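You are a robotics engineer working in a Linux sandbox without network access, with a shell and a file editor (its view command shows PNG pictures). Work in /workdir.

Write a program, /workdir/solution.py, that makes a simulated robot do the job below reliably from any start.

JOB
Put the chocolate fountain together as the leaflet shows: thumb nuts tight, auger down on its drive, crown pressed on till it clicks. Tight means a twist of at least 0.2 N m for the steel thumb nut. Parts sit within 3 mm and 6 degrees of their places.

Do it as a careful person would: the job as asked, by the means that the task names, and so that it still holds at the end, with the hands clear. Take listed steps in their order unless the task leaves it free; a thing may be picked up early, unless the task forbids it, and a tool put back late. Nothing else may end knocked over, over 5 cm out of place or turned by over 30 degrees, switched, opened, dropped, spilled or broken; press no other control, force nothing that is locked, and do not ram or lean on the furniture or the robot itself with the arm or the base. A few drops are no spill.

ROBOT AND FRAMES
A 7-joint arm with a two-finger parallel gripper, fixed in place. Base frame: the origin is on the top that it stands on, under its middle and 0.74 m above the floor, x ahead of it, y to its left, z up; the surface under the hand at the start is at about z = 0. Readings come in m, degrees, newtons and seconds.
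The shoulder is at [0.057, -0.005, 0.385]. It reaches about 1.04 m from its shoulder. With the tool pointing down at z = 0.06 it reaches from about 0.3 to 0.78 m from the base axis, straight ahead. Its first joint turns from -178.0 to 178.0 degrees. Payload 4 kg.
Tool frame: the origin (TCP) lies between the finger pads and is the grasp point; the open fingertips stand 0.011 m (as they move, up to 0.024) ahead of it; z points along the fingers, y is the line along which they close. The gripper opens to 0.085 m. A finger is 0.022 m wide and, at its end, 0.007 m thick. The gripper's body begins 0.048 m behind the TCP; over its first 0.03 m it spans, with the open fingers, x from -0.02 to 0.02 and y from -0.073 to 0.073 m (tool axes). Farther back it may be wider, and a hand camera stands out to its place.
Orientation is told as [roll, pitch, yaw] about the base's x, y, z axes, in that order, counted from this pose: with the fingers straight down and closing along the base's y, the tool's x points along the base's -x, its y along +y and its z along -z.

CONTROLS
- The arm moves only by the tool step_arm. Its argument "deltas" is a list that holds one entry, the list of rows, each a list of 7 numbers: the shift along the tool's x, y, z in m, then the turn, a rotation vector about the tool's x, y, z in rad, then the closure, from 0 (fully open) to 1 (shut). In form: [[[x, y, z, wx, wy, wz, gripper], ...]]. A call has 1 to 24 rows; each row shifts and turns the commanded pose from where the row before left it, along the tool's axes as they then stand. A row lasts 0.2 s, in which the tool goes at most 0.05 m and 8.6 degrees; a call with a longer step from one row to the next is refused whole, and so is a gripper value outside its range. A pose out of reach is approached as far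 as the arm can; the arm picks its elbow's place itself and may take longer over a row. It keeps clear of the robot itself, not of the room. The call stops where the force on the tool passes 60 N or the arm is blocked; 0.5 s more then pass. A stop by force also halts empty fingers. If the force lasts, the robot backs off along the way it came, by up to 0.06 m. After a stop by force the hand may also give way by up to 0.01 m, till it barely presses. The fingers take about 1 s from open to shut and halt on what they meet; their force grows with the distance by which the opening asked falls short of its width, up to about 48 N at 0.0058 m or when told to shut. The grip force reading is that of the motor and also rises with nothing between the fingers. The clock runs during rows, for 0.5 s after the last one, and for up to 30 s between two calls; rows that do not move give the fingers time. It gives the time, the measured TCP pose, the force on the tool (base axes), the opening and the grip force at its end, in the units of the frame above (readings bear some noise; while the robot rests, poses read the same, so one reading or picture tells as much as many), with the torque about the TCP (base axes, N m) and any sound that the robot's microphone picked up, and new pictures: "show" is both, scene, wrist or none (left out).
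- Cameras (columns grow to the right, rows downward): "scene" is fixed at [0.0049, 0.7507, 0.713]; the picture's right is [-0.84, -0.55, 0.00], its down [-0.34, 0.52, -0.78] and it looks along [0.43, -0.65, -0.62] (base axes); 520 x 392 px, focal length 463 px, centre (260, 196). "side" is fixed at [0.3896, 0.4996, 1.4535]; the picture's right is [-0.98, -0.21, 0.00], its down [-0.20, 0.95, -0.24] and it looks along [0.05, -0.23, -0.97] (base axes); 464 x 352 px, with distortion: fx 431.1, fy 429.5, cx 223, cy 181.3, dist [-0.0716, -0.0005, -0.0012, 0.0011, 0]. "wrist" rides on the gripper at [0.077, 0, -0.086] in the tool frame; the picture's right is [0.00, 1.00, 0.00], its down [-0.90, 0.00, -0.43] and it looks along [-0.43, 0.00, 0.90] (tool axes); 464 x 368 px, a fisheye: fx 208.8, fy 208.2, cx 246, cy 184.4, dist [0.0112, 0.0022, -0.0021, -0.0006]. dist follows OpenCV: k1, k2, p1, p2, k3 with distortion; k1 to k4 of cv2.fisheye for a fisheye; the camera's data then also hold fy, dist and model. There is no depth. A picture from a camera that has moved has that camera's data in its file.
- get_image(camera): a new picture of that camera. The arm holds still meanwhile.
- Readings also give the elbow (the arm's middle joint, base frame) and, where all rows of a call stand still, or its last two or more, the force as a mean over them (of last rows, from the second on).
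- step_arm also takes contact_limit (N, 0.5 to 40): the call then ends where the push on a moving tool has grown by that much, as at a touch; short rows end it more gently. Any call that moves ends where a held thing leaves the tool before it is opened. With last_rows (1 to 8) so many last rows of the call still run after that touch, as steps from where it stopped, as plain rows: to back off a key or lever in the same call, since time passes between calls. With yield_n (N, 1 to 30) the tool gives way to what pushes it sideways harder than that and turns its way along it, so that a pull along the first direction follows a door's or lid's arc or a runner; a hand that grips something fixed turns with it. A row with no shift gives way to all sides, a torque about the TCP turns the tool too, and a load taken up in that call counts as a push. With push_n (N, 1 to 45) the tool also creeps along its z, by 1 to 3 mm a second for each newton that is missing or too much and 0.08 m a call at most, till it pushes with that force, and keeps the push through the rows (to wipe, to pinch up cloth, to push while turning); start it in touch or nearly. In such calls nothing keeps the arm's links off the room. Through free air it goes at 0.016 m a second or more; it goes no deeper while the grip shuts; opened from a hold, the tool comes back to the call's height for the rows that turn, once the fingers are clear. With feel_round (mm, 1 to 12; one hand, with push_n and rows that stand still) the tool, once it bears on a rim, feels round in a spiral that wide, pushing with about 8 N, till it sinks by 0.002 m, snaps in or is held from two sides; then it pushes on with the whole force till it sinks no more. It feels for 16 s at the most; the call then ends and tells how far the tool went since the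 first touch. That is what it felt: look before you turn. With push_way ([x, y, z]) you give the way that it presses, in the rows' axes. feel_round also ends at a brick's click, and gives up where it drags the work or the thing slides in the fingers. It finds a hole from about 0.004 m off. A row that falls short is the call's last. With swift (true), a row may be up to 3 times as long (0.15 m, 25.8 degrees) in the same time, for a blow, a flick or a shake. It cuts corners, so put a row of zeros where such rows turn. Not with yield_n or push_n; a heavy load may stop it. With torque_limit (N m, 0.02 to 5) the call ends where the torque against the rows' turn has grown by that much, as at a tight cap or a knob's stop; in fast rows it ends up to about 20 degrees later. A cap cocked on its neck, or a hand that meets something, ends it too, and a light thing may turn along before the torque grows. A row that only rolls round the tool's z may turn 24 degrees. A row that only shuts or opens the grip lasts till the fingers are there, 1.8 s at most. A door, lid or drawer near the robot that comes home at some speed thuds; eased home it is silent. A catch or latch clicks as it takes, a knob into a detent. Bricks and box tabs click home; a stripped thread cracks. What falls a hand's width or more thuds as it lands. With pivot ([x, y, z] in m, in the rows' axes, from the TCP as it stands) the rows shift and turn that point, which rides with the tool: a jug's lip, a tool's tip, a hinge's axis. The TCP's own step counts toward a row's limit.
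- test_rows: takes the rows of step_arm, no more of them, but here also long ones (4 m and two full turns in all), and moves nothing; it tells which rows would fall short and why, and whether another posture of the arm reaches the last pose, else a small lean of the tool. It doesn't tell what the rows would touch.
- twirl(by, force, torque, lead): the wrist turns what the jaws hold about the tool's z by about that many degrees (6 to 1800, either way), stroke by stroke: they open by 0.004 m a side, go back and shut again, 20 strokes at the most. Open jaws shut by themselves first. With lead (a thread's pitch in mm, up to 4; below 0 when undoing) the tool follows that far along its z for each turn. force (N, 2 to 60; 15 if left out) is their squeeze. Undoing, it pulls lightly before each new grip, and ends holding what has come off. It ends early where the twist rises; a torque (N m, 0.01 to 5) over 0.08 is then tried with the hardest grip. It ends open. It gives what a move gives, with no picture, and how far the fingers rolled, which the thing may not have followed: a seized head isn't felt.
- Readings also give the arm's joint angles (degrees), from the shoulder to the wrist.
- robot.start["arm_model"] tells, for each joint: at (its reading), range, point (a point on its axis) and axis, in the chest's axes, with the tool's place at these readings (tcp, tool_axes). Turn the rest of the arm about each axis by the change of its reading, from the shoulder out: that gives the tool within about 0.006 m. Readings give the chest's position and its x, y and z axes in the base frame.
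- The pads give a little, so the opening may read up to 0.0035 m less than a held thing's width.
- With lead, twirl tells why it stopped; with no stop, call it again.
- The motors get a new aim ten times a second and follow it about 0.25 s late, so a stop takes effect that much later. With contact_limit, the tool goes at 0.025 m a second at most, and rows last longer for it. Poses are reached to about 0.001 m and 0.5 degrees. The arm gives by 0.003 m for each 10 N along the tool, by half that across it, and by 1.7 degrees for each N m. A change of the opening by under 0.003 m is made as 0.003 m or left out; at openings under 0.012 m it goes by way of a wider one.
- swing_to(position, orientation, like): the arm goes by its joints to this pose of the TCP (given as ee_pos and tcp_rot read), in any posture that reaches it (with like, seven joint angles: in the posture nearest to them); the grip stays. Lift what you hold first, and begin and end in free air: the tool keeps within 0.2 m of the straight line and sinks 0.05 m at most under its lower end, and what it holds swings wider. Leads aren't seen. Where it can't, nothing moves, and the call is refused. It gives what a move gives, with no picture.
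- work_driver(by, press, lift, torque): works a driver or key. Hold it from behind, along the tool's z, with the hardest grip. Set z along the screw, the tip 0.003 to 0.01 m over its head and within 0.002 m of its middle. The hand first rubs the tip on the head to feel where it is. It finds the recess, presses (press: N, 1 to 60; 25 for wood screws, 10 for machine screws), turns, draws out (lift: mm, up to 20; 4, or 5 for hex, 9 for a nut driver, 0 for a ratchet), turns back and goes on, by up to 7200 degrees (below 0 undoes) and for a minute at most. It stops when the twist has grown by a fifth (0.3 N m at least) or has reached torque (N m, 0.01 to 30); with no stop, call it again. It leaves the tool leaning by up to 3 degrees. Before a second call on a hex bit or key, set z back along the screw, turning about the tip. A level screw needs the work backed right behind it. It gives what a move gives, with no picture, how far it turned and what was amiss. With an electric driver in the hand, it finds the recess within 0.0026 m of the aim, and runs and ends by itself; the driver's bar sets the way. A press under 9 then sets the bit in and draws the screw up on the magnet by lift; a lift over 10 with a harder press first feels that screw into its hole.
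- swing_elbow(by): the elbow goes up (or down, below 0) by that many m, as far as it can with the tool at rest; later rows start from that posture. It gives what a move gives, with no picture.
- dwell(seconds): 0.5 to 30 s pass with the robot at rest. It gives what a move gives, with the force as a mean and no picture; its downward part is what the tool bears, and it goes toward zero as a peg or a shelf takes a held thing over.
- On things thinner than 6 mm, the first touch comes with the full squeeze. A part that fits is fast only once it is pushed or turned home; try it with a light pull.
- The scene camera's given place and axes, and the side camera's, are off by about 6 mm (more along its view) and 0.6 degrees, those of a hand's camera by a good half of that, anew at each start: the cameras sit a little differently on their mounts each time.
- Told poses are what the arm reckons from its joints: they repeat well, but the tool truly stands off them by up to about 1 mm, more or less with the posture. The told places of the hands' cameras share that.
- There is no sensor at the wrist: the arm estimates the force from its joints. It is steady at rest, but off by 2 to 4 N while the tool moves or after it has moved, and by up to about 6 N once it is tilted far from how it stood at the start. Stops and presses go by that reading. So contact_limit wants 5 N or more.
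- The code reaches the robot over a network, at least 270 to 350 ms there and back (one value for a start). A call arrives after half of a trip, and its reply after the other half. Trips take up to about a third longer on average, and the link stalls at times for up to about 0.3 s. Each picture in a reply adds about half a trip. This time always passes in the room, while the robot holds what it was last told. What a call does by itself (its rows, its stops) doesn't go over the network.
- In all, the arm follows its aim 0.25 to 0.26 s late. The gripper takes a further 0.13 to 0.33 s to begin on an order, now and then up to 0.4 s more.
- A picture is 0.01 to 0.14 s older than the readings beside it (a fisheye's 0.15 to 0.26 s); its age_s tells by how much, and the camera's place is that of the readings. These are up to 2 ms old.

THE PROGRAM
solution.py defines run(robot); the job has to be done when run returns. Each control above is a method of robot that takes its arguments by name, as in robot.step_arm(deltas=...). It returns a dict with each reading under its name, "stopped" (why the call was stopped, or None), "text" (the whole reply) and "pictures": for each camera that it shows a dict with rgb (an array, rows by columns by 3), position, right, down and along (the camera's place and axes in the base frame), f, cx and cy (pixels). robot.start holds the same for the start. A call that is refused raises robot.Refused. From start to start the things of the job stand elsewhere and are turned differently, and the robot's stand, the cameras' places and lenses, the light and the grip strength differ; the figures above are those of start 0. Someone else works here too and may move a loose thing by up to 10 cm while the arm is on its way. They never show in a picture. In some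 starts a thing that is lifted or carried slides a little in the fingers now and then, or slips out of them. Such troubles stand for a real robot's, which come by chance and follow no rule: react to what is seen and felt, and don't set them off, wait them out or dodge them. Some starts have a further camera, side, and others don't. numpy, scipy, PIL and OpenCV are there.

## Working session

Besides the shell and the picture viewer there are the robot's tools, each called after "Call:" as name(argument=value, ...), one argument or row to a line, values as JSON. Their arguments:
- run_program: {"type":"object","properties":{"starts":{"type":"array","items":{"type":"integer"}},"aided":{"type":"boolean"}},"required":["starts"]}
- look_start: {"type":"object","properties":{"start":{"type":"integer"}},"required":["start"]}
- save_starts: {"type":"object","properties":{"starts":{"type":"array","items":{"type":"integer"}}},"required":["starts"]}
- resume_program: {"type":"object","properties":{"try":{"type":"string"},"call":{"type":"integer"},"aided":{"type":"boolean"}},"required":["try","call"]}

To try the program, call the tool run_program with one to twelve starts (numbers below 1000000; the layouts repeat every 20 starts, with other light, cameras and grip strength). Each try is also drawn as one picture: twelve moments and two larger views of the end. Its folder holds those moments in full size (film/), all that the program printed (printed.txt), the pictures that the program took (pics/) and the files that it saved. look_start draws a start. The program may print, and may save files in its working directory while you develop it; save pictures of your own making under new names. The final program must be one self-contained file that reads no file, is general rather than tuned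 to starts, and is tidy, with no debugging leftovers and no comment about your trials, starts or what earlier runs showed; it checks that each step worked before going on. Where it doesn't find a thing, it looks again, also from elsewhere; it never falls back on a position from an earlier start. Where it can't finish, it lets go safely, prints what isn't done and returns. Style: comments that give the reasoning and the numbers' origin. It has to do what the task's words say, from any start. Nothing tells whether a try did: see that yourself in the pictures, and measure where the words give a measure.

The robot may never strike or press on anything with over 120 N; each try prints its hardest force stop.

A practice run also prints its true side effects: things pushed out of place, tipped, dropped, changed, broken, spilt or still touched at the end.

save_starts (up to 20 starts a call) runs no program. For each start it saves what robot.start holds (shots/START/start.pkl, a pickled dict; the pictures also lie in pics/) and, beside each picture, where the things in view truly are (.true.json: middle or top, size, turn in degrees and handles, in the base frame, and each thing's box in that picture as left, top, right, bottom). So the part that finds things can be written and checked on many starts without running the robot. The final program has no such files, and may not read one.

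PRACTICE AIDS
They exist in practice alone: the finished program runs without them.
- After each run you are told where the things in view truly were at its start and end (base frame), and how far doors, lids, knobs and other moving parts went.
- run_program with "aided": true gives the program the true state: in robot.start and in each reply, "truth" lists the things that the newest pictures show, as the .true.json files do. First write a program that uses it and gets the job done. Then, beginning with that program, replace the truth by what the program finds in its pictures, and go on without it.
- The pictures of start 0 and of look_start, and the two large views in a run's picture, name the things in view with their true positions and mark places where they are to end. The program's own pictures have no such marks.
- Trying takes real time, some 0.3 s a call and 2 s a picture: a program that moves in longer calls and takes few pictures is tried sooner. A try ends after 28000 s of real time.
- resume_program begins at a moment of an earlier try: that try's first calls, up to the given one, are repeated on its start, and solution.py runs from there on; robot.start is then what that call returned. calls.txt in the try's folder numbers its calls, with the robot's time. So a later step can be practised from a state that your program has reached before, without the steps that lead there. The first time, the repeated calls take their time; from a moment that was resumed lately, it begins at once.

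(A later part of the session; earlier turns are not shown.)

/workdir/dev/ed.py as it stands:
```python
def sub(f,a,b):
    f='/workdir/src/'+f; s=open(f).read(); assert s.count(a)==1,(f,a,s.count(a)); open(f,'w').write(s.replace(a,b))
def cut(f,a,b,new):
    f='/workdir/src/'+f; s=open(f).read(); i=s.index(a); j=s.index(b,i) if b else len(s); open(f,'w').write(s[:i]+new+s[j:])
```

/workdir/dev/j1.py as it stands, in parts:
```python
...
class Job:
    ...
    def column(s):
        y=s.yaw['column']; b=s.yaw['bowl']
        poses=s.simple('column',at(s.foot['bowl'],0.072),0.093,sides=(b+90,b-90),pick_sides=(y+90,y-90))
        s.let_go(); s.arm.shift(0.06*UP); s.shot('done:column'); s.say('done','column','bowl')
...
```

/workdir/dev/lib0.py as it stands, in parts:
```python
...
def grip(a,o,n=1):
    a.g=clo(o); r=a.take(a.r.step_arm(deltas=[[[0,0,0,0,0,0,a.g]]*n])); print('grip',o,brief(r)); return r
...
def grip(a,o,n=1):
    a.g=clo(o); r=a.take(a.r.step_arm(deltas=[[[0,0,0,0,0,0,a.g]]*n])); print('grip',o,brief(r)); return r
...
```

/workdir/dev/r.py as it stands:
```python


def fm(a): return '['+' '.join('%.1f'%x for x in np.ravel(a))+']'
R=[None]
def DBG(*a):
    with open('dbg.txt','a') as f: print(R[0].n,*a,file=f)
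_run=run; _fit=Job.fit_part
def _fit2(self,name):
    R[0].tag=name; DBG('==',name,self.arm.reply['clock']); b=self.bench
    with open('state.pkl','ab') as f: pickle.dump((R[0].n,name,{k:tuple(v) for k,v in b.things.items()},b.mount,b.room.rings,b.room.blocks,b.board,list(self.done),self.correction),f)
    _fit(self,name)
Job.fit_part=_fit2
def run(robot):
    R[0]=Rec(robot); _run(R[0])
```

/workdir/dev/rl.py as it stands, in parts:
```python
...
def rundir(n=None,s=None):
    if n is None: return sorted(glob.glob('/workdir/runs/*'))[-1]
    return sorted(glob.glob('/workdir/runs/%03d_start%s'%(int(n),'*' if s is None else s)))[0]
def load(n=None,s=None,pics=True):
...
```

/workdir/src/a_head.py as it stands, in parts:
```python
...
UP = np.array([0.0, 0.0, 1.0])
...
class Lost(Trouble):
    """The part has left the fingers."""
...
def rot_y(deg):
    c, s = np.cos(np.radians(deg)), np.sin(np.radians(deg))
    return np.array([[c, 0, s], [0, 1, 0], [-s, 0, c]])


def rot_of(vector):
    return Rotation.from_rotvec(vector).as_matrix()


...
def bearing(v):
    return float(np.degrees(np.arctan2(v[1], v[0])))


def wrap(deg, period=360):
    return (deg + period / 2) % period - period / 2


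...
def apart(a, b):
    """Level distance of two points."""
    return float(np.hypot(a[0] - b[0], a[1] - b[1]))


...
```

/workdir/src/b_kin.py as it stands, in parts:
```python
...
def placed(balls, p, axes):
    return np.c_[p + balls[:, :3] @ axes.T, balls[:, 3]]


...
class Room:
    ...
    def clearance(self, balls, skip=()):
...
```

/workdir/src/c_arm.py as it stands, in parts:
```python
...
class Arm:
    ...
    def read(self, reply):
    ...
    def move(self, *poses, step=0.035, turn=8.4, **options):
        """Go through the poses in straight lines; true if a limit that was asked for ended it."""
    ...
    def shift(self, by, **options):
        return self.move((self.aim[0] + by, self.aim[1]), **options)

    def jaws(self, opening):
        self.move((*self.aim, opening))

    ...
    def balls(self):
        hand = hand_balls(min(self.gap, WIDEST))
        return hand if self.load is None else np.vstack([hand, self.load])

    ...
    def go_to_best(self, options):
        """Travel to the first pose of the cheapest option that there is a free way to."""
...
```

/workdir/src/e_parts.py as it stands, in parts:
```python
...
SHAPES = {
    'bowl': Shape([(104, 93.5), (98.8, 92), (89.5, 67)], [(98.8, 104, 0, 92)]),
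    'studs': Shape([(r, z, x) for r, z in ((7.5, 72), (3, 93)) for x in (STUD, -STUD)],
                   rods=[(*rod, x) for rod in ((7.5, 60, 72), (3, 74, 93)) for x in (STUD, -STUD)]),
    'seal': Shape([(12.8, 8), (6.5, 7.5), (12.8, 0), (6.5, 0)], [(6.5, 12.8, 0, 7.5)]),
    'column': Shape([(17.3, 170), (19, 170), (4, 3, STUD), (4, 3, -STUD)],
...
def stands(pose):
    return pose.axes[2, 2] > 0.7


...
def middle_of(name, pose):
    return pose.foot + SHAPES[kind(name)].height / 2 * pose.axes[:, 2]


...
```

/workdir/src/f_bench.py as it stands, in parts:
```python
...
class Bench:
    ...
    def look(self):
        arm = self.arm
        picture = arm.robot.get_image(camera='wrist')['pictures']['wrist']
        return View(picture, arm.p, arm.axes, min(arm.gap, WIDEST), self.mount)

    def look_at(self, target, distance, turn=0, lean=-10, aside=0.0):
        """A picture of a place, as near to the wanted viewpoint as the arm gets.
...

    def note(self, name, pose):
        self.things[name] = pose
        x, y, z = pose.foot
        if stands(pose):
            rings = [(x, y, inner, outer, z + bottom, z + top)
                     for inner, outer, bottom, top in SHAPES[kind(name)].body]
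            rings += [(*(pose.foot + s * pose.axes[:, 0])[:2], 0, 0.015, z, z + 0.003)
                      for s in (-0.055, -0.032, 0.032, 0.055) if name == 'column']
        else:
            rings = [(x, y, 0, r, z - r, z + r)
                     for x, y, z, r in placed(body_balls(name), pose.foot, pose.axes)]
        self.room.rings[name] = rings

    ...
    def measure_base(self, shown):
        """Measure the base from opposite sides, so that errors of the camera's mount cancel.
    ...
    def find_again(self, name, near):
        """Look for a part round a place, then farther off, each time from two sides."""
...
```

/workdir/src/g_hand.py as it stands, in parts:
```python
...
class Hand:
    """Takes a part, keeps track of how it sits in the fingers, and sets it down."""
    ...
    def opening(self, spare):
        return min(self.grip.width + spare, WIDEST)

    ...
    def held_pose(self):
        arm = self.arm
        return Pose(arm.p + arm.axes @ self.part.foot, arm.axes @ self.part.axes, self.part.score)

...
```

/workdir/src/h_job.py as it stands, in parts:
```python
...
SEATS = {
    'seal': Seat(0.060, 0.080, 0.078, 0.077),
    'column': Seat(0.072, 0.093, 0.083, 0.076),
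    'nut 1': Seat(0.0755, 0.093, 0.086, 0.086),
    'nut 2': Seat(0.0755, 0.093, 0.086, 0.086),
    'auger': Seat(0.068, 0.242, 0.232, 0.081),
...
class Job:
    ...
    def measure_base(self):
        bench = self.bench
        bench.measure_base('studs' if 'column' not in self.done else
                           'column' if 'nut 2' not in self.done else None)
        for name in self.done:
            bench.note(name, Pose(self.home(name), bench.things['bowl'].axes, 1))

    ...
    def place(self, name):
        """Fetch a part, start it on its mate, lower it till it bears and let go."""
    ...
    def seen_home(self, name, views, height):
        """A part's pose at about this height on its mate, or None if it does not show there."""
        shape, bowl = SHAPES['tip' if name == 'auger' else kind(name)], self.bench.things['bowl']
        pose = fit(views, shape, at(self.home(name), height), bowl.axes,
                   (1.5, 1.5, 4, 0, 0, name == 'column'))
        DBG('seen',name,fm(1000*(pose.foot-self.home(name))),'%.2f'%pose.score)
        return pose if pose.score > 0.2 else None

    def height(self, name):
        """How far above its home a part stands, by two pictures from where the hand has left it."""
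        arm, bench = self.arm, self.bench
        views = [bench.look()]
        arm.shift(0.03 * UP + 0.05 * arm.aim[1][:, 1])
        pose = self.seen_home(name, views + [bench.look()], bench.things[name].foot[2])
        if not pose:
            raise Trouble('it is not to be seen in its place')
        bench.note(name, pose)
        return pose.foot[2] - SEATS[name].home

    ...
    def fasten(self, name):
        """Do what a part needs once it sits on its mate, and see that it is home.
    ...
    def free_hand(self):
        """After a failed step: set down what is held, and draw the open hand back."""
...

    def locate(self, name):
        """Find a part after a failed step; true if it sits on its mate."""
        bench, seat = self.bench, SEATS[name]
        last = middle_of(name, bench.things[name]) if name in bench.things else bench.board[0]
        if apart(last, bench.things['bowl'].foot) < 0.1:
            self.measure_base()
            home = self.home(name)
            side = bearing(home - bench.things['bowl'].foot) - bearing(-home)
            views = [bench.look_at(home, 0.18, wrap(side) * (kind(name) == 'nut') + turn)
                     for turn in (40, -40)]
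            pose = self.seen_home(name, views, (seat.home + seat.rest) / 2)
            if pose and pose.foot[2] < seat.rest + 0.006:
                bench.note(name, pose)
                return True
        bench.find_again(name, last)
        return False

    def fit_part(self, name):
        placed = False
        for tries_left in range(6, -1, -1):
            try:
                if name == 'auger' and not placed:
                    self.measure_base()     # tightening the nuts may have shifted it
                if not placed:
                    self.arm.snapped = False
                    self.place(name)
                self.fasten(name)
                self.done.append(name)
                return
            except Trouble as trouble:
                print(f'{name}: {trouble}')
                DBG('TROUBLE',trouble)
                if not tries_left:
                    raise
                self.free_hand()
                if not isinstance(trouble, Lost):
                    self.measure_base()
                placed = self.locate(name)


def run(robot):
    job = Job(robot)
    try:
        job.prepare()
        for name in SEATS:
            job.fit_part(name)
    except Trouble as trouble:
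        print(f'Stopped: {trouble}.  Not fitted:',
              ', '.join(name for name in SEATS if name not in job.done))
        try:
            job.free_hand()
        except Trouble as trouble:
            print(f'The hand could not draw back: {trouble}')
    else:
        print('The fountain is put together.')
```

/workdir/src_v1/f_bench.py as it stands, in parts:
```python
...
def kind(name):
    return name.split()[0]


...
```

```bash
cd /workdir && python3 - <<'E'
exec(open('/workdir/dev/ed.py').read())
sub('f_bench.py','''    def note(self, name, pose):''','''    def look_aside(self):
        """A picture from 5 cm to the side, and as much higher as the hand needs to get there."""
        (p, axes), hand = self.arm.aim, self.arm.balls()
        poses = [(p + rise * UP + aside * axes[:, 1], axes)
                 for rise in (0.03, 0.06, 0.1, 0.15) for aside in (0.05, -0.05)]
        self.arm.go_to_best([(50 * rank, [pose], None) for rank, pose in enumerate(poses)
                             if self.room.clearance(placed(hand, *pose)) > 0.026])
        return self.look()

    def note(self, name, pose):''')
cut('h_job.py','    def height(self','        if not pose:','''    def height(self, name):
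        """How far above its home a part stands, by pictures from where the hand has left it."""
        bench = self.bench
        pose = self.seen_home(name, [bench.look(), bench.look_aside()], bench.things[name].foot[2])
''')
sub('h_job.py','''        bench.measure_base('studs' if 'column' not in self.done else
                           'column' if 'nut 2' not in self.done else None)
''','''        column = bench.things.get('column')
        bare = not column or apart(column.foot, bench.things['bowl'].foot) > 0.1
        bench.measure_base('studs' if bare else 'column' if 'nut 2' not in self.done else None)
''')
cut('h_job.py','    def locate(self','def run(','''    def locate(self, name):
        """Find a part after a failed step; true if it sits on its mate."""
        bench, seat = self.bench, SEATS[name]
        last = middle_of(name, bench.things[name]) if name in bench.things else bench.board[0]
        if apart(last, bench.things['bowl'].foot) < 0.1:
            home = self.home(name)
            side = bearing(home - bench.things['bowl'].foot) - bearing(-home)
            target = home + SHAPES[kind(name)].height * UP * (name == 'auger')
            views = [bench.look_at(target, 0.18, wrap(side) * (kind(name) == 'nut') + turn, 10)
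                     for turn in (40, -40)]
            pose = self.seen_home(name, views, (seat.home + seat.rest) / 2)
            if pose and pose.foot[2] < seat.rest + 0.006:
                bench.note(name, pose)
                return True
        bench.find_again(name, last)
        return False

    def fit_part(self, name):
        """Fit a part; after a failed step, see how things stand and go on from there."""
        trouble = None
        for _ in range(7):
            try:
                if trouble:
                    self.free_hand()
                # The base may have been moved, also by the tightening of the nuts.
                if not isinstance(trouble, Lost) and (trouble or name == 'auger'):
                    self.measure_base()
                if not (trouble and self.locate(name)):
                    self.arm.snapped = False
                    self.place(name)
                self.fasten(name)
                self.done.append(name)
                return
            except Trouble as new:
                print(f'{name}: {new}')
                DBG('TROUBLE',new)
                trouble = new
        raise trouble


''')
E
cat > dev/r_sab.py <<'E'
# practice only: drop parts on purpose to exercise the recovery
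_lift=Hand.lift; DROPPED=set()
def _lift2(self,name):
    _lift(self,name); arm=self.arm
    if name in DROPPED or name in('large','middle','small','sleeve 2'): return
    DROPPED.add(name)
    tilted=int(round(arm.robot.start['ee_pos'][0]*1e4))%2
    if tilted and kind(name) in('nut','sleeve','auger') and stands(self.held_pose()):
        p,ax=arm.aim
        if name=='auger':
            w=self.bench.board[0]-p; w[2]=0; w/=np.linalg.norm(w)
            arm.move((p+0.03*w-0.025*UP,rot_of(np.cross(UP,w)*.12)@ax))
        else:
            a=-85 if kind(name)=='nut' else 85
            a=-70 if kind(name)=='nut' else 85
            tip=p+self.grip.depth*ax[:,2]; ax2=ax@rot_y(-a)
            arm.move((tip-self.grip.depth*ax2[:,2],ax2)); arm.shift(-(0.045 if name!='nut 2' else .03)*UP,step=.005,contact_limit=10)
    DBG('SABOTAGE',name,tilted); load=arm.load; arm.load=None
    arm.jaws(self.opening(0.012)); raise Lost('dropped on purpose')
Hand.lift=_lift2
E
./build.sh dev/hook.py dev/r.py dev/r_sab.py; python3 - <<E
import sys; sys.path.insert(0,'dev')
from rl import *
import pickle
for s in (40,42,43,44,45,46,47,48,50,51,52,53):
    with open(rundir(20,s)+'/log.pkl','rb') as f: print(s,int(round(pickle.load(f)[3]['ee_pos'][0]*1e4))%2,end=' | ')
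E
```

```text
40 1 | 42 0 | 43 0 | 44 0 | 45 0 | 46 0 | 47 0 | 48 0 | 50 1 | 51 1 | 52 1 | 53 0 | 
```

```bash
cd /workdir && cat build.sh && wc -l src/* && ls runs | tail -12
```

```text
#!/bin/sh
# usage: build.sh extra files...   (dev build) ; no args: final build
cd /workdir
cat src/*.py "$@" > solution.py
python3 -m py_compile solution.py
   81 src/a_head.py
  173 src/b_kin.py
  182 src/c_arm.py
  280 src/d_view.py
   91 src/e_parts.py
  245 src/f_bench.py
  262 src/g_hand.py
  327 src/h_job.py
 1641 total
020_start47
020_start48
020_start50
020_start51
020_start52
020_start53
021_start21
021_start41
022_start21
022_start42
022_start44
022_start50
```

```bash
cd /workdir && cat src/a_head.py src/b_kin.py src/c_arm.py
```

```text
"""Put the chocolate fountain together in the leaflet's order.

Seal on the drive, column on the studs, two thumb nuts, auger, large tier, sleeve, middle
tier, sleeve, small tier, crown.  Every part is found with the hand camera just before it is
gripped and measured again in the hand beside its place.  Lengths are in m, angles in degrees.
"""
import itertools
from collections import namedtuple
from functools import cached_property, lru_cache

import cv2
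import numpy as np
from scipy.ndimage import maximum_filter
from scipy.optimize import least_squares
from scipy.spatial.transform import Rotation

UP = np.array([0.0, 0.0, 1.0])
UPRIGHT = np.eye(3)
BOARD_TOP, TRAY_TOP, BOWL_FLOOR = 0.02, 0.004, 0.06


class Trouble(Exception):
    """A step did not work; it may be tried again."""


class Lost(Trouble):
    """The part has left the fingers."""


# ---------------------------------------------------------------------------- geometry

def rot_z(deg):
    c, s = np.cos(np.radians(deg)), np.sin(np.radians(deg))
    return np.array([[c, -s, 0], [s, c, 0], [0, 0, 1]])


def rot_y(deg):
    c, s = np.cos(np.radians(deg)), np.sin(np.radians(deg))
    return np.array([[c, 0, s], [0, 1, 0], [-s, 0, c]])


def rot_of(vector):
    return Rotation.from_rotvec(vector).as_matrix()


def turn_of(matrix):
    return Rotation.from_matrix(matrix).as_rotvec()


def heading(deg):
    return rot_z(deg)[:, 0]


def bearing(v):
    return float(np.degrees(np.arctan2(v[1], v[0])))


def wrap(deg, period=360):
    return (deg + period / 2) % period - period / 2


def at(p, z):
    return np.array([p[0], p[1], z])


def apart(a, b):
    """Level distance of two points."""
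    return float(np.hypot(a[0] - b[0], a[1] - b[1]))


FINGERS_DOWN = np.diag([-1.0, 1.0, -1.0])


def hand_axes(side, lean):
    """Tool axes with the camera on the bearing `side` and the jaws closing level.

    lean > 0 tips the hand toward the camera's side, lean < 0 brings the camera on top.
    """
    return rot_z(side + 180) @ FINGERS_DOWN @ rot_y(-lean)


# ---------------------------------------------------------------------------- the arm's shape

# Shoulder, link lengths and the links' side offsets: arm_model with all joints turned to zero.
SHOULDER = np.array([0.06, 0.0, 0.3848])
UPPER_ARM, FOREARM, WRIST_TO_TCP = 0.4208, 0.3143, 0.3095
JOINT_LOW = np.array([-175, -126, -175, 2, -175, -117, -175])
JOINT_HIGH = np.array([175, 126, 175, 145, 175, 117, 175])
HALF_TURN = np.diag([-1.0, -1.0, 1.0])
CAMERA_IN_HAND = np.array([0.077, 0.0, -0.086])
WIDEST = 0.085


def forward(q):
    """TCP, tool axes, elbow and wrist at the joint angles q."""
    upper = rot_z(q[0]) @ rot_y(q[1])
    rolled = upper @ rot_z(-q[2])
    elbow = SHOULDER + upper @ [0, -0.0118, UPPER_ARM] + rolled @ [0, 0.0128, 0]
    fore = rolled @ rot_y(q[3])
    wrist = elbow + FOREARM * fore[:, 2]
    axes = fore @ rot_z(-q[4]) @ rot_y(q[5]) @ rot_z(-q[6]) @ HALF_TURN
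    return wrist + WRIST_TO_TCP * axes[:, 2], axes, elbow, wrist


def inverse(p, axes, swivel, flip):
    """Joint angles for a pose (side offsets neglected), or None if it is out of reach.

    swivel turns the elbow away from its highest place; flip (+-1) is the wrist bend's sign.
    """
    reach = p - WRIST_TO_TCP * axes[:, 2] - SHOULDER
    d = np.linalg.norm(reach)
    bend = (d * d - UPPER_ARM ** 2 - FOREARM ** 2) / (2 * UPPER_ARM * FOREARM)
    if abs(bend) >= 1:
        return None
    u = reach / d
    top = (UP - u * u[2]) / np.hypot(u[0], u[1])
    across = np.array([u[1], -u[0], 0]) / np.hypot(u[0], u[1])
    out = top * np.cos(np.radians(swivel)) + across * np.sin(np.radians(swivel))
    along = (d * d + UPPER_ARM ** 2 - FOREARM ** 2) / (2 * d)
    elbow = along * u + np.sqrt(UPPER_ARM ** 2 - along ** 2) * out
    sign = 1 if elbow[:2] @ reach[:2] > 0 else -1
    q1, q2 = bearing(sign * elbow), sign * np.degrees(np.arccos(elbow[2] / UPPER_ARM))
    upper = rot_z(q1) @ rot_y(q2)
    q3, q4 = -bearing(upper.T @ (reach - elbow)), np.degrees(np.arccos(bend))
    m = (upper @ rot_z(-q3) @ rot_y(q4)).T @ axes @ HALF_TURN
    q6 = flip * np.degrees(np.arccos(np.clip(m[2, 2], -1, 1)))
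    return np.array([q1, q2, q3, q4, -bearing(flip * m[:, 2]), q6,
                     -bearing([-flip * m[2, 0], flip * m[2, 1]])])


def follow(q, p, axes):
    """The joint angles next to q that reach a nearby pose, as the arm's own rows find them."""
    q = np.array(q, float)
    for _ in range(40):
        p0, axes0 = forward(q)[:2]
        error = np.r_[p - p0, 0.3 * turn_of(axes @ axes0.T)]
        size = np.linalg.norm(error)
        if size < 3e-4:
            return q
        columns = []
        for step in np.eye(7) * 0.01:
            p1, axes1 = forward(q + step)[:2]
            m = axes1 @ axes0.T
            columns.append(np.r_[p1 - p0, 0.3 * m[2, 1], 0.3 * m[0, 2], 0.3 * m[1, 0]] / 0.01)
        jac = np.array(columns).T
        change = jac.T @ np.linalg.solve(jac @ jac.T + 1e-8 * np.eye(6),
                                         error * min(1, 0.03 / size))
        q = np.clip(q + change, JOINT_LOW + 1, JOINT_HIGH - 1)
    return None


def joint_margin(q):
    """Degrees to the nearest joint stop; the elbow, which needs fewer, counts thrice."""
    room = np.minimum(q - JOINT_LOW, JOINT_HIGH - q)
    room[3] = min(3 * (JOINT_HIGH[3] - q[3]), q[3] - 10)
    return room.min()


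def fingertip(opening):
    """How far the tips stand ahead of the TCP: 0.011 open, 0.024 shut, on a 0.057 link."""
    return 0.024 - 0.0573 + np.sqrt(0.0573 ** 2 - (opening / 2 - 0.006) ** 2)


def beads(a, b, radius):
    """Balls (x, y, z, radius) that fill the rod from a to b."""
    count = int(np.linalg.norm(np.subtract(b, a)) / max(radius, 0.006)) + 2
    return np.c_[np.linspace(a, b, count), np.full(count, radius)]


@lru_cache
def hand_balls(opening):
    """The gripper as balls in the tool frame, after its outline in the scene camera."""
    h, t = opening / 2, fingertip(opening)
    rods = []
    for sx, sy in itertools.product((-1, 1), repeat=2):
        for x, (y0, z0), (y1, z1), radius in (
                (0.008, (h + 0.003, t - 0.003), (h + 0.003, t - 0.035), 0.003),   # pad
                (0.004, (h + 0.008, t - 0.012), (h + 0.008, t - 0.040), 0.004),   # its back
                (0.008, (h + 0.007, t - 0.044), (h + 0.027, t - 0.050), 0.006),   # knuckle
                (0.007, (h + 0.027, t - 0.050), (0.064, -0.080), 0.007),          # outer link
                (0.014, (h + 0.007, t - 0.050), (0.013, -0.080), 0.006),          # inner link
                (0.011, (0.0, -0.054), (0.015, -0.054), 0.006),                   # palm
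                (0.011, (0.015, -0.054), (0.038, -0.088), 0.006)):
            rods.append(beads((sx * x, sy * y0, z0), (sx * x, sy * y1, z1), radius))
    for y in (-0.014, 0, 0.014):                                  # the box opposite the camera
        rods.append(beads((-0.054, y, -0.090), (-0.054, y, -0.122), 0.004))
        rods.append(beads((-0.054, y, -0.090), (-0.036, y, -0.090), 0.004))
    rods.append([[*(0.028 * heading(a) - 0.114 * UP), 0.01] for a in range(0, 360, 30)])
    rods.append(beads((0, 0, -0.135), (0, 0, -0.21), 0.040))      # body
    rods.append(beads((0, 0, -0.24), (0, 0, -0.31), 0.050))       # wrist
    rods.append(beads((0.04, 0, -0.128), (0.07, 0, -0.11), 0.008))
    rods.append([[0.084, 0, -0.103, 0.021]])                      # hand camera
    rods.append(beads((0.064, -0.03, -0.16), (0.064, 0.03, -0.16), 0.022))
    return np.vstack(rods)


def placed(balls, p, axes):
    return np.c_[p + balls[:, :3] @ axes.T, balls[:, 3]]


def raised(pose, by):
    return pose[0] + by * UP, pose[1]


def link_balls(q):
    _, _, elbow, wrist = forward(q)
    return np.vstack([beads((SHOULDER + elbow) / 2, elbow, 0.055), beads(elbow, wrist, 0.05)])


class Room:
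    """What the arm must keep clear of: upright rings, the table, the wall and the leaflet."""

    def __init__(self):
        # A ring is (x, y, inner radius, outer radius, bottom, top).  The robot's stand is a
        # plate 0.22 x 0.35 with a pole on one corner, and the arm's own foot.  The pole counts
        # twice as thick as it is, since swing_to keeps the links that far from it.
        self.rings = {'stand': [(0.01, y, 0, 0.115, 0, 0.105) for y in (-0.04, 0.03, 0.1)]
                      + [(0.09, y, 0, 0.04, 0, 0.105) for y in (-0.11, -0.04, 0.04, 0.11, 0.18)]
                      + [(-0.06, 0.17, 0, 0.068, 0, 2.0), (0.06, 0, 0, 0.06, 0, 0.44)]}
        self.blocks = {}    # convex bodies: rows (normal, offset), the normals pointing out

    def clearance(self, balls, skip=()):
        p, radius = balls[:, :3], balls[:, 3]
        rings = np.array([r for name, own in self.rings.items() if name not in skip for r in own])
        rho = np.hypot(p[:, :1] - rings[:, 0], p[:, 1:2] - rings[:, 1])
        level = np.maximum(np.maximum(rings[:, 2] - rho, rho - rings[:, 3]), 0)
        upright = np.maximum(np.maximum(rings[:, 4] - p[:, 2:], p[:, 2:] - rings[:, 5]), 0)
        gap = np.hypot(level, upright).min(axis=1)
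        if 'table' not in skip:
            gap = np.minimum(gap, p[:, 2])
        for name, faces in self.blocks.items():
            if name not in skip:
                gap = np.minimum(gap, (p @ faces[:, :3].T - faces[:, 3]).max(axis=1))
        return float((gap - radius).min())

    def postures(self, poses):
        """(cost, joint angles per pose) for every posture that follows the poses freely."""
        found = []
        for swivel, flip in itertools.product((0, 15, -15, 30, -30), (1, -1)):
            qs = [inverse(p, axes, swivel, flip) for p, axes in poses]
            if any(q is None for q in qs):
                break
            margin = min(joint_margin(q) for q in qs)
            jump = max([np.abs(a - b).max() for a, b in zip(qs, qs[1:])], default=0)
            if margin < 7 or jump > 75:
                continue
            if min(self.clearance(link_balls(q)) for q in (qs[0], qs[-1])) < 0.03:
                continue
            # A nearly straight wrist makes small turns of the tool into large ones of joints.
            straight = max(0, 20 - min(abs(q[5]) for q in qs))
            found.append((0.6 * abs(swivel) + 2 * max(0, 30 - margin) + 3 * straight, qs))
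        return found


# ---------------------------------------------------------------------------- moving

# Limits in N for a light touch and for a long slide: the force reading is off by 2 to 4 N while
# the arm moves, and by up to 6 N over a long way.
TOUCH, SLIDE = 7, 12

Way = namedtuple('Way', 'cost q poses extra')


def travel_cost(q_from, q_to):
    change = np.abs(q_to - q_from)
    return 0.3 * change.max() + 0.08 * change.sum()


class Arm:
    """The robot's controls, with the commanded pose kept track of."""

    def __init__(self, robot, room):
        self.robot, self.room = robot, room
        self.snapped = False        # whether a snap has been heard
        self.read(robot.start)
        self.aim = (self.p, self.axes)
        self.opening = WIDEST       # as asked of the jaws
        self.load = None            # balls of the held part, in the tool frame

    def read(self, reply):
        self.reply = reply
        self.p = np.array(reply['ee_pos'])
        self.axes = (Rotation.from_euler('xyz', reply['tcp_rot'], degrees=True).as_matrix()
                     @ FINGERS_DOWN)
        self.q = np.array(reply['joint angles'])
        self.gap = reply['finger_gap']
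        self.force, self.torque = np.array(reply['ft_force']), np.array(reply['ft_torque'])
        self.snapped |= 'heard: snap' in reply['text']
        return reply['stopped']

    def judge(self, stopped, expected=False):
        """Turn a stop that was not asked for into an exception."""
        if stopped and 'left the tool' in stopped:
            raise Lost('the part slipped out of the fingers')
        if stopped and not expected:
            raise Trouble(stopped)

    def rows(self, poses, step, turn):
        """Rows through the poses, and the aim after each row.

        The robot takes rows to four decimals, so each row makes up for the rounding before it.
        A pose may carry a new opening as its third entry.
        """
        p, axes = self.aim
        rows, aims = [], []
        for goal, goal_axes, *opening in poses:
            self.opening = opening[0] if opening else self.opening
            closure = round(float(np.clip(1 - self.opening / WIDEST, 0, 1)), 4)
            p0, axes0, spin = p, axes, turn_of(axes.T @ goal_axes)
            count = int(max(np.linalg.norm(goal - p) / step,
                            np.degrees(np.linalg.norm(spin)) / turn)) + 1
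            for share in np.arange(1, count + 1) / count:
                shift = np.round(axes.T @ (p0 + share * (goal - p0) - p), 4)
                twist = np.round(turn_of(axes.T @ axes0 @ rot_of(share * spin)), 4)
                if opening and np.abs(shift).max() <= 1e-4 and np.abs(twist).max() <= 2e-4:
                    shift, twist = np.zeros(3), np.zeros(3)     # a still row waits for the jaws
                p, axes = p + axes @ shift, axes @ rot_of(twist)
                rows.append([*map(float, shift), *map(float, twist), closure])
                aims.append((p, axes))
        return rows, aims

    def move(self, *poses, step=0.035, turn=8.4, **options):
        """Go through the poses in straight lines; true if a limit that was asked for ended it."""
        rows, aims = self.rows(poses, step, turn)
        for first in range(0, len(rows), 24):
            start = self.aim[0]
            stopped = self.read(self.robot.step_arm(deltas=[rows[first:first + 24]], **options))
            self.aim = aims[first:first + 24][-1]
            if stopped and "row's line" in stopped and 'contact_limit' in options:
                way = (self.aim[0] - start) / np.linalg.norm(self.aim[0] - start)
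                self.aim = (start + way * (way @ (self.p - start)), self.aim[1])
            elif stopped or 'push_n' in options:
                self.aim = (self.p, self.axes)
            if stopped and 'left the tool' in stopped and self.load is None:
                # Nothing was carried: the fingers have only come off something.
                return self.move(poses[-1], step=step, turn=turn, **options)
            if stopped:
                self.judge(stopped, expected='asked' in stopped or 'push_n' in options)
                return True
        return False

    def press(self, force):
        """Push straight down with a force for a second and a half."""
        self.move(*[(*self.aim, self.opening)] * 8, push_n=force,
                  push_way=(-UP @ self.aim[1]).tolist())

    def touch_down(self, pose):
        """Sink till something is met, which should be at about this pose."""
        self.move(raised(pose, 0.022), step=0.005, contact_limit=SLIDE)
        self.move(raised(pose, -0.005), step=0.002, contact_limit=TOUCH)

    def shift(self, by, **options):
        return self.move((self.aim[0] + by, self.aim[1]), **options)

    def jaws(self, opening):
        self.move((*self.aim, opening))

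    def rest(self, seconds=0.5):
        self.judge(self.read(self.robot.dwell(seconds=seconds)))

    def balls(self):
        hand = hand_balls(min(self.gap, WIDEST))
        return hand if self.load is None else np.vstack([hand, self.load])

    def swing(self, q, pose=None):
        """Go by the joints to q, halving the way where swing_to finds it too crooked."""
        p, axes = pose or forward(q)[:2]
        orientation = Rotation.from_matrix(axes @ FINGERS_DOWN).as_euler('xyz', degrees=True)
        way = np.array([forward(s)[0] for s in np.linspace(self.q, q, 9)])
        crooked = (np.linalg.norm(way - np.linspace(way[0], way[-1], 9), axis=1).max() > 0.14
                   or way[:, 2].min() < min(way[0, 2], way[-1, 2]) - 0.035)
        if not crooked:
            try:
                stopped = self.read(self.robot.swing_to(
                    position=p.tolist(), orientation=orientation.tolist(), like=q.tolist()))
            except self.robot.Refused:
                if np.abs(q - self.q).max() < 20:   # plain rows pick the elbow's place freely
                    self.move((p, axes))
                    return
            else:
                self.aim = (self.p, self.axes) if stopped else (p, axes)
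                self.judge(stopped)
                return
        self.swing((self.q + q) / 2)
        self.swing(q, pose)

    def way_is_free(self, q_from, q_to, margin):
        balls = self.balls()
        # Links that are near the pole already may stay as near.
        own = min(margin, self.room.clearance(link_balls(q_from)) - 0.003)
        return all(self.room.clearance(placed(balls, *forward(q)[:2])) > margin
                   and self.room.clearance(link_balls(q)) > own
                   for q in np.linspace(q_from, q_to, int(np.abs(q_to - q_from).sum() / 8) + 3))

    def travel(self, pose, q):
        """Go to a pose in the posture q: up as far as the way needs, across, and down.

        Returns false, and stays, if there is no free way.
        """
        lifts = (0, 0.03, 0.06, 0.1, 0.15, 0.21, 0.28)
        starts = {h: follow(self.q, *raised(self.aim, h)) for h in lifts}
        ends = {h: follow(q, *raised(pose, h)) for h in lifts}
        # The margin covers what is not known exactly: places of things, and the swing's path.
        for margin in (0.025, 0.012):
            for a, b in sorted(itertools.product(lifts, lifts), key=lambda h: max(h) + sum(h)):
                if starts[a] is None or ends[b] is None:
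                    continue
                if self.way_is_free(starts[a], ends[b], margin):
                    if a:
                        self.shift(a * UP)
                    self.swing(ends[b], raised(pose, b))
                    if b:
                        self.move(pose)
                    return True
        return False

    def ranked(self, options, q_from):
        """Options (cost, poses, anything) in each posture that follows them, the cheapest first."""
        waiting = []
        for own, poses, extra in sorted(options, key=lambda option: option[0]):
            while waiting and waiting[0].cost <= own:
                yield waiting.pop(0)
            if np.isfinite(own):
                waiting += [Way(own + cost + travel_cost(q_from, qs[0]), qs[0], poses, extra)
                            for cost, qs in self.room.postures(poses)]
                waiting.sort(key=lambda way: way.cost)
        yield from waiting

    def go_to_best(self, options):
        """Travel to the first pose of the cheapest option that there is a free way to."""
        for way in itertools.islice(self.ranked(options, self.q), 40):
            if self.travel(way.poses[0], way.q):
                return way
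        raise Trouble('the arm finds no way there')
```

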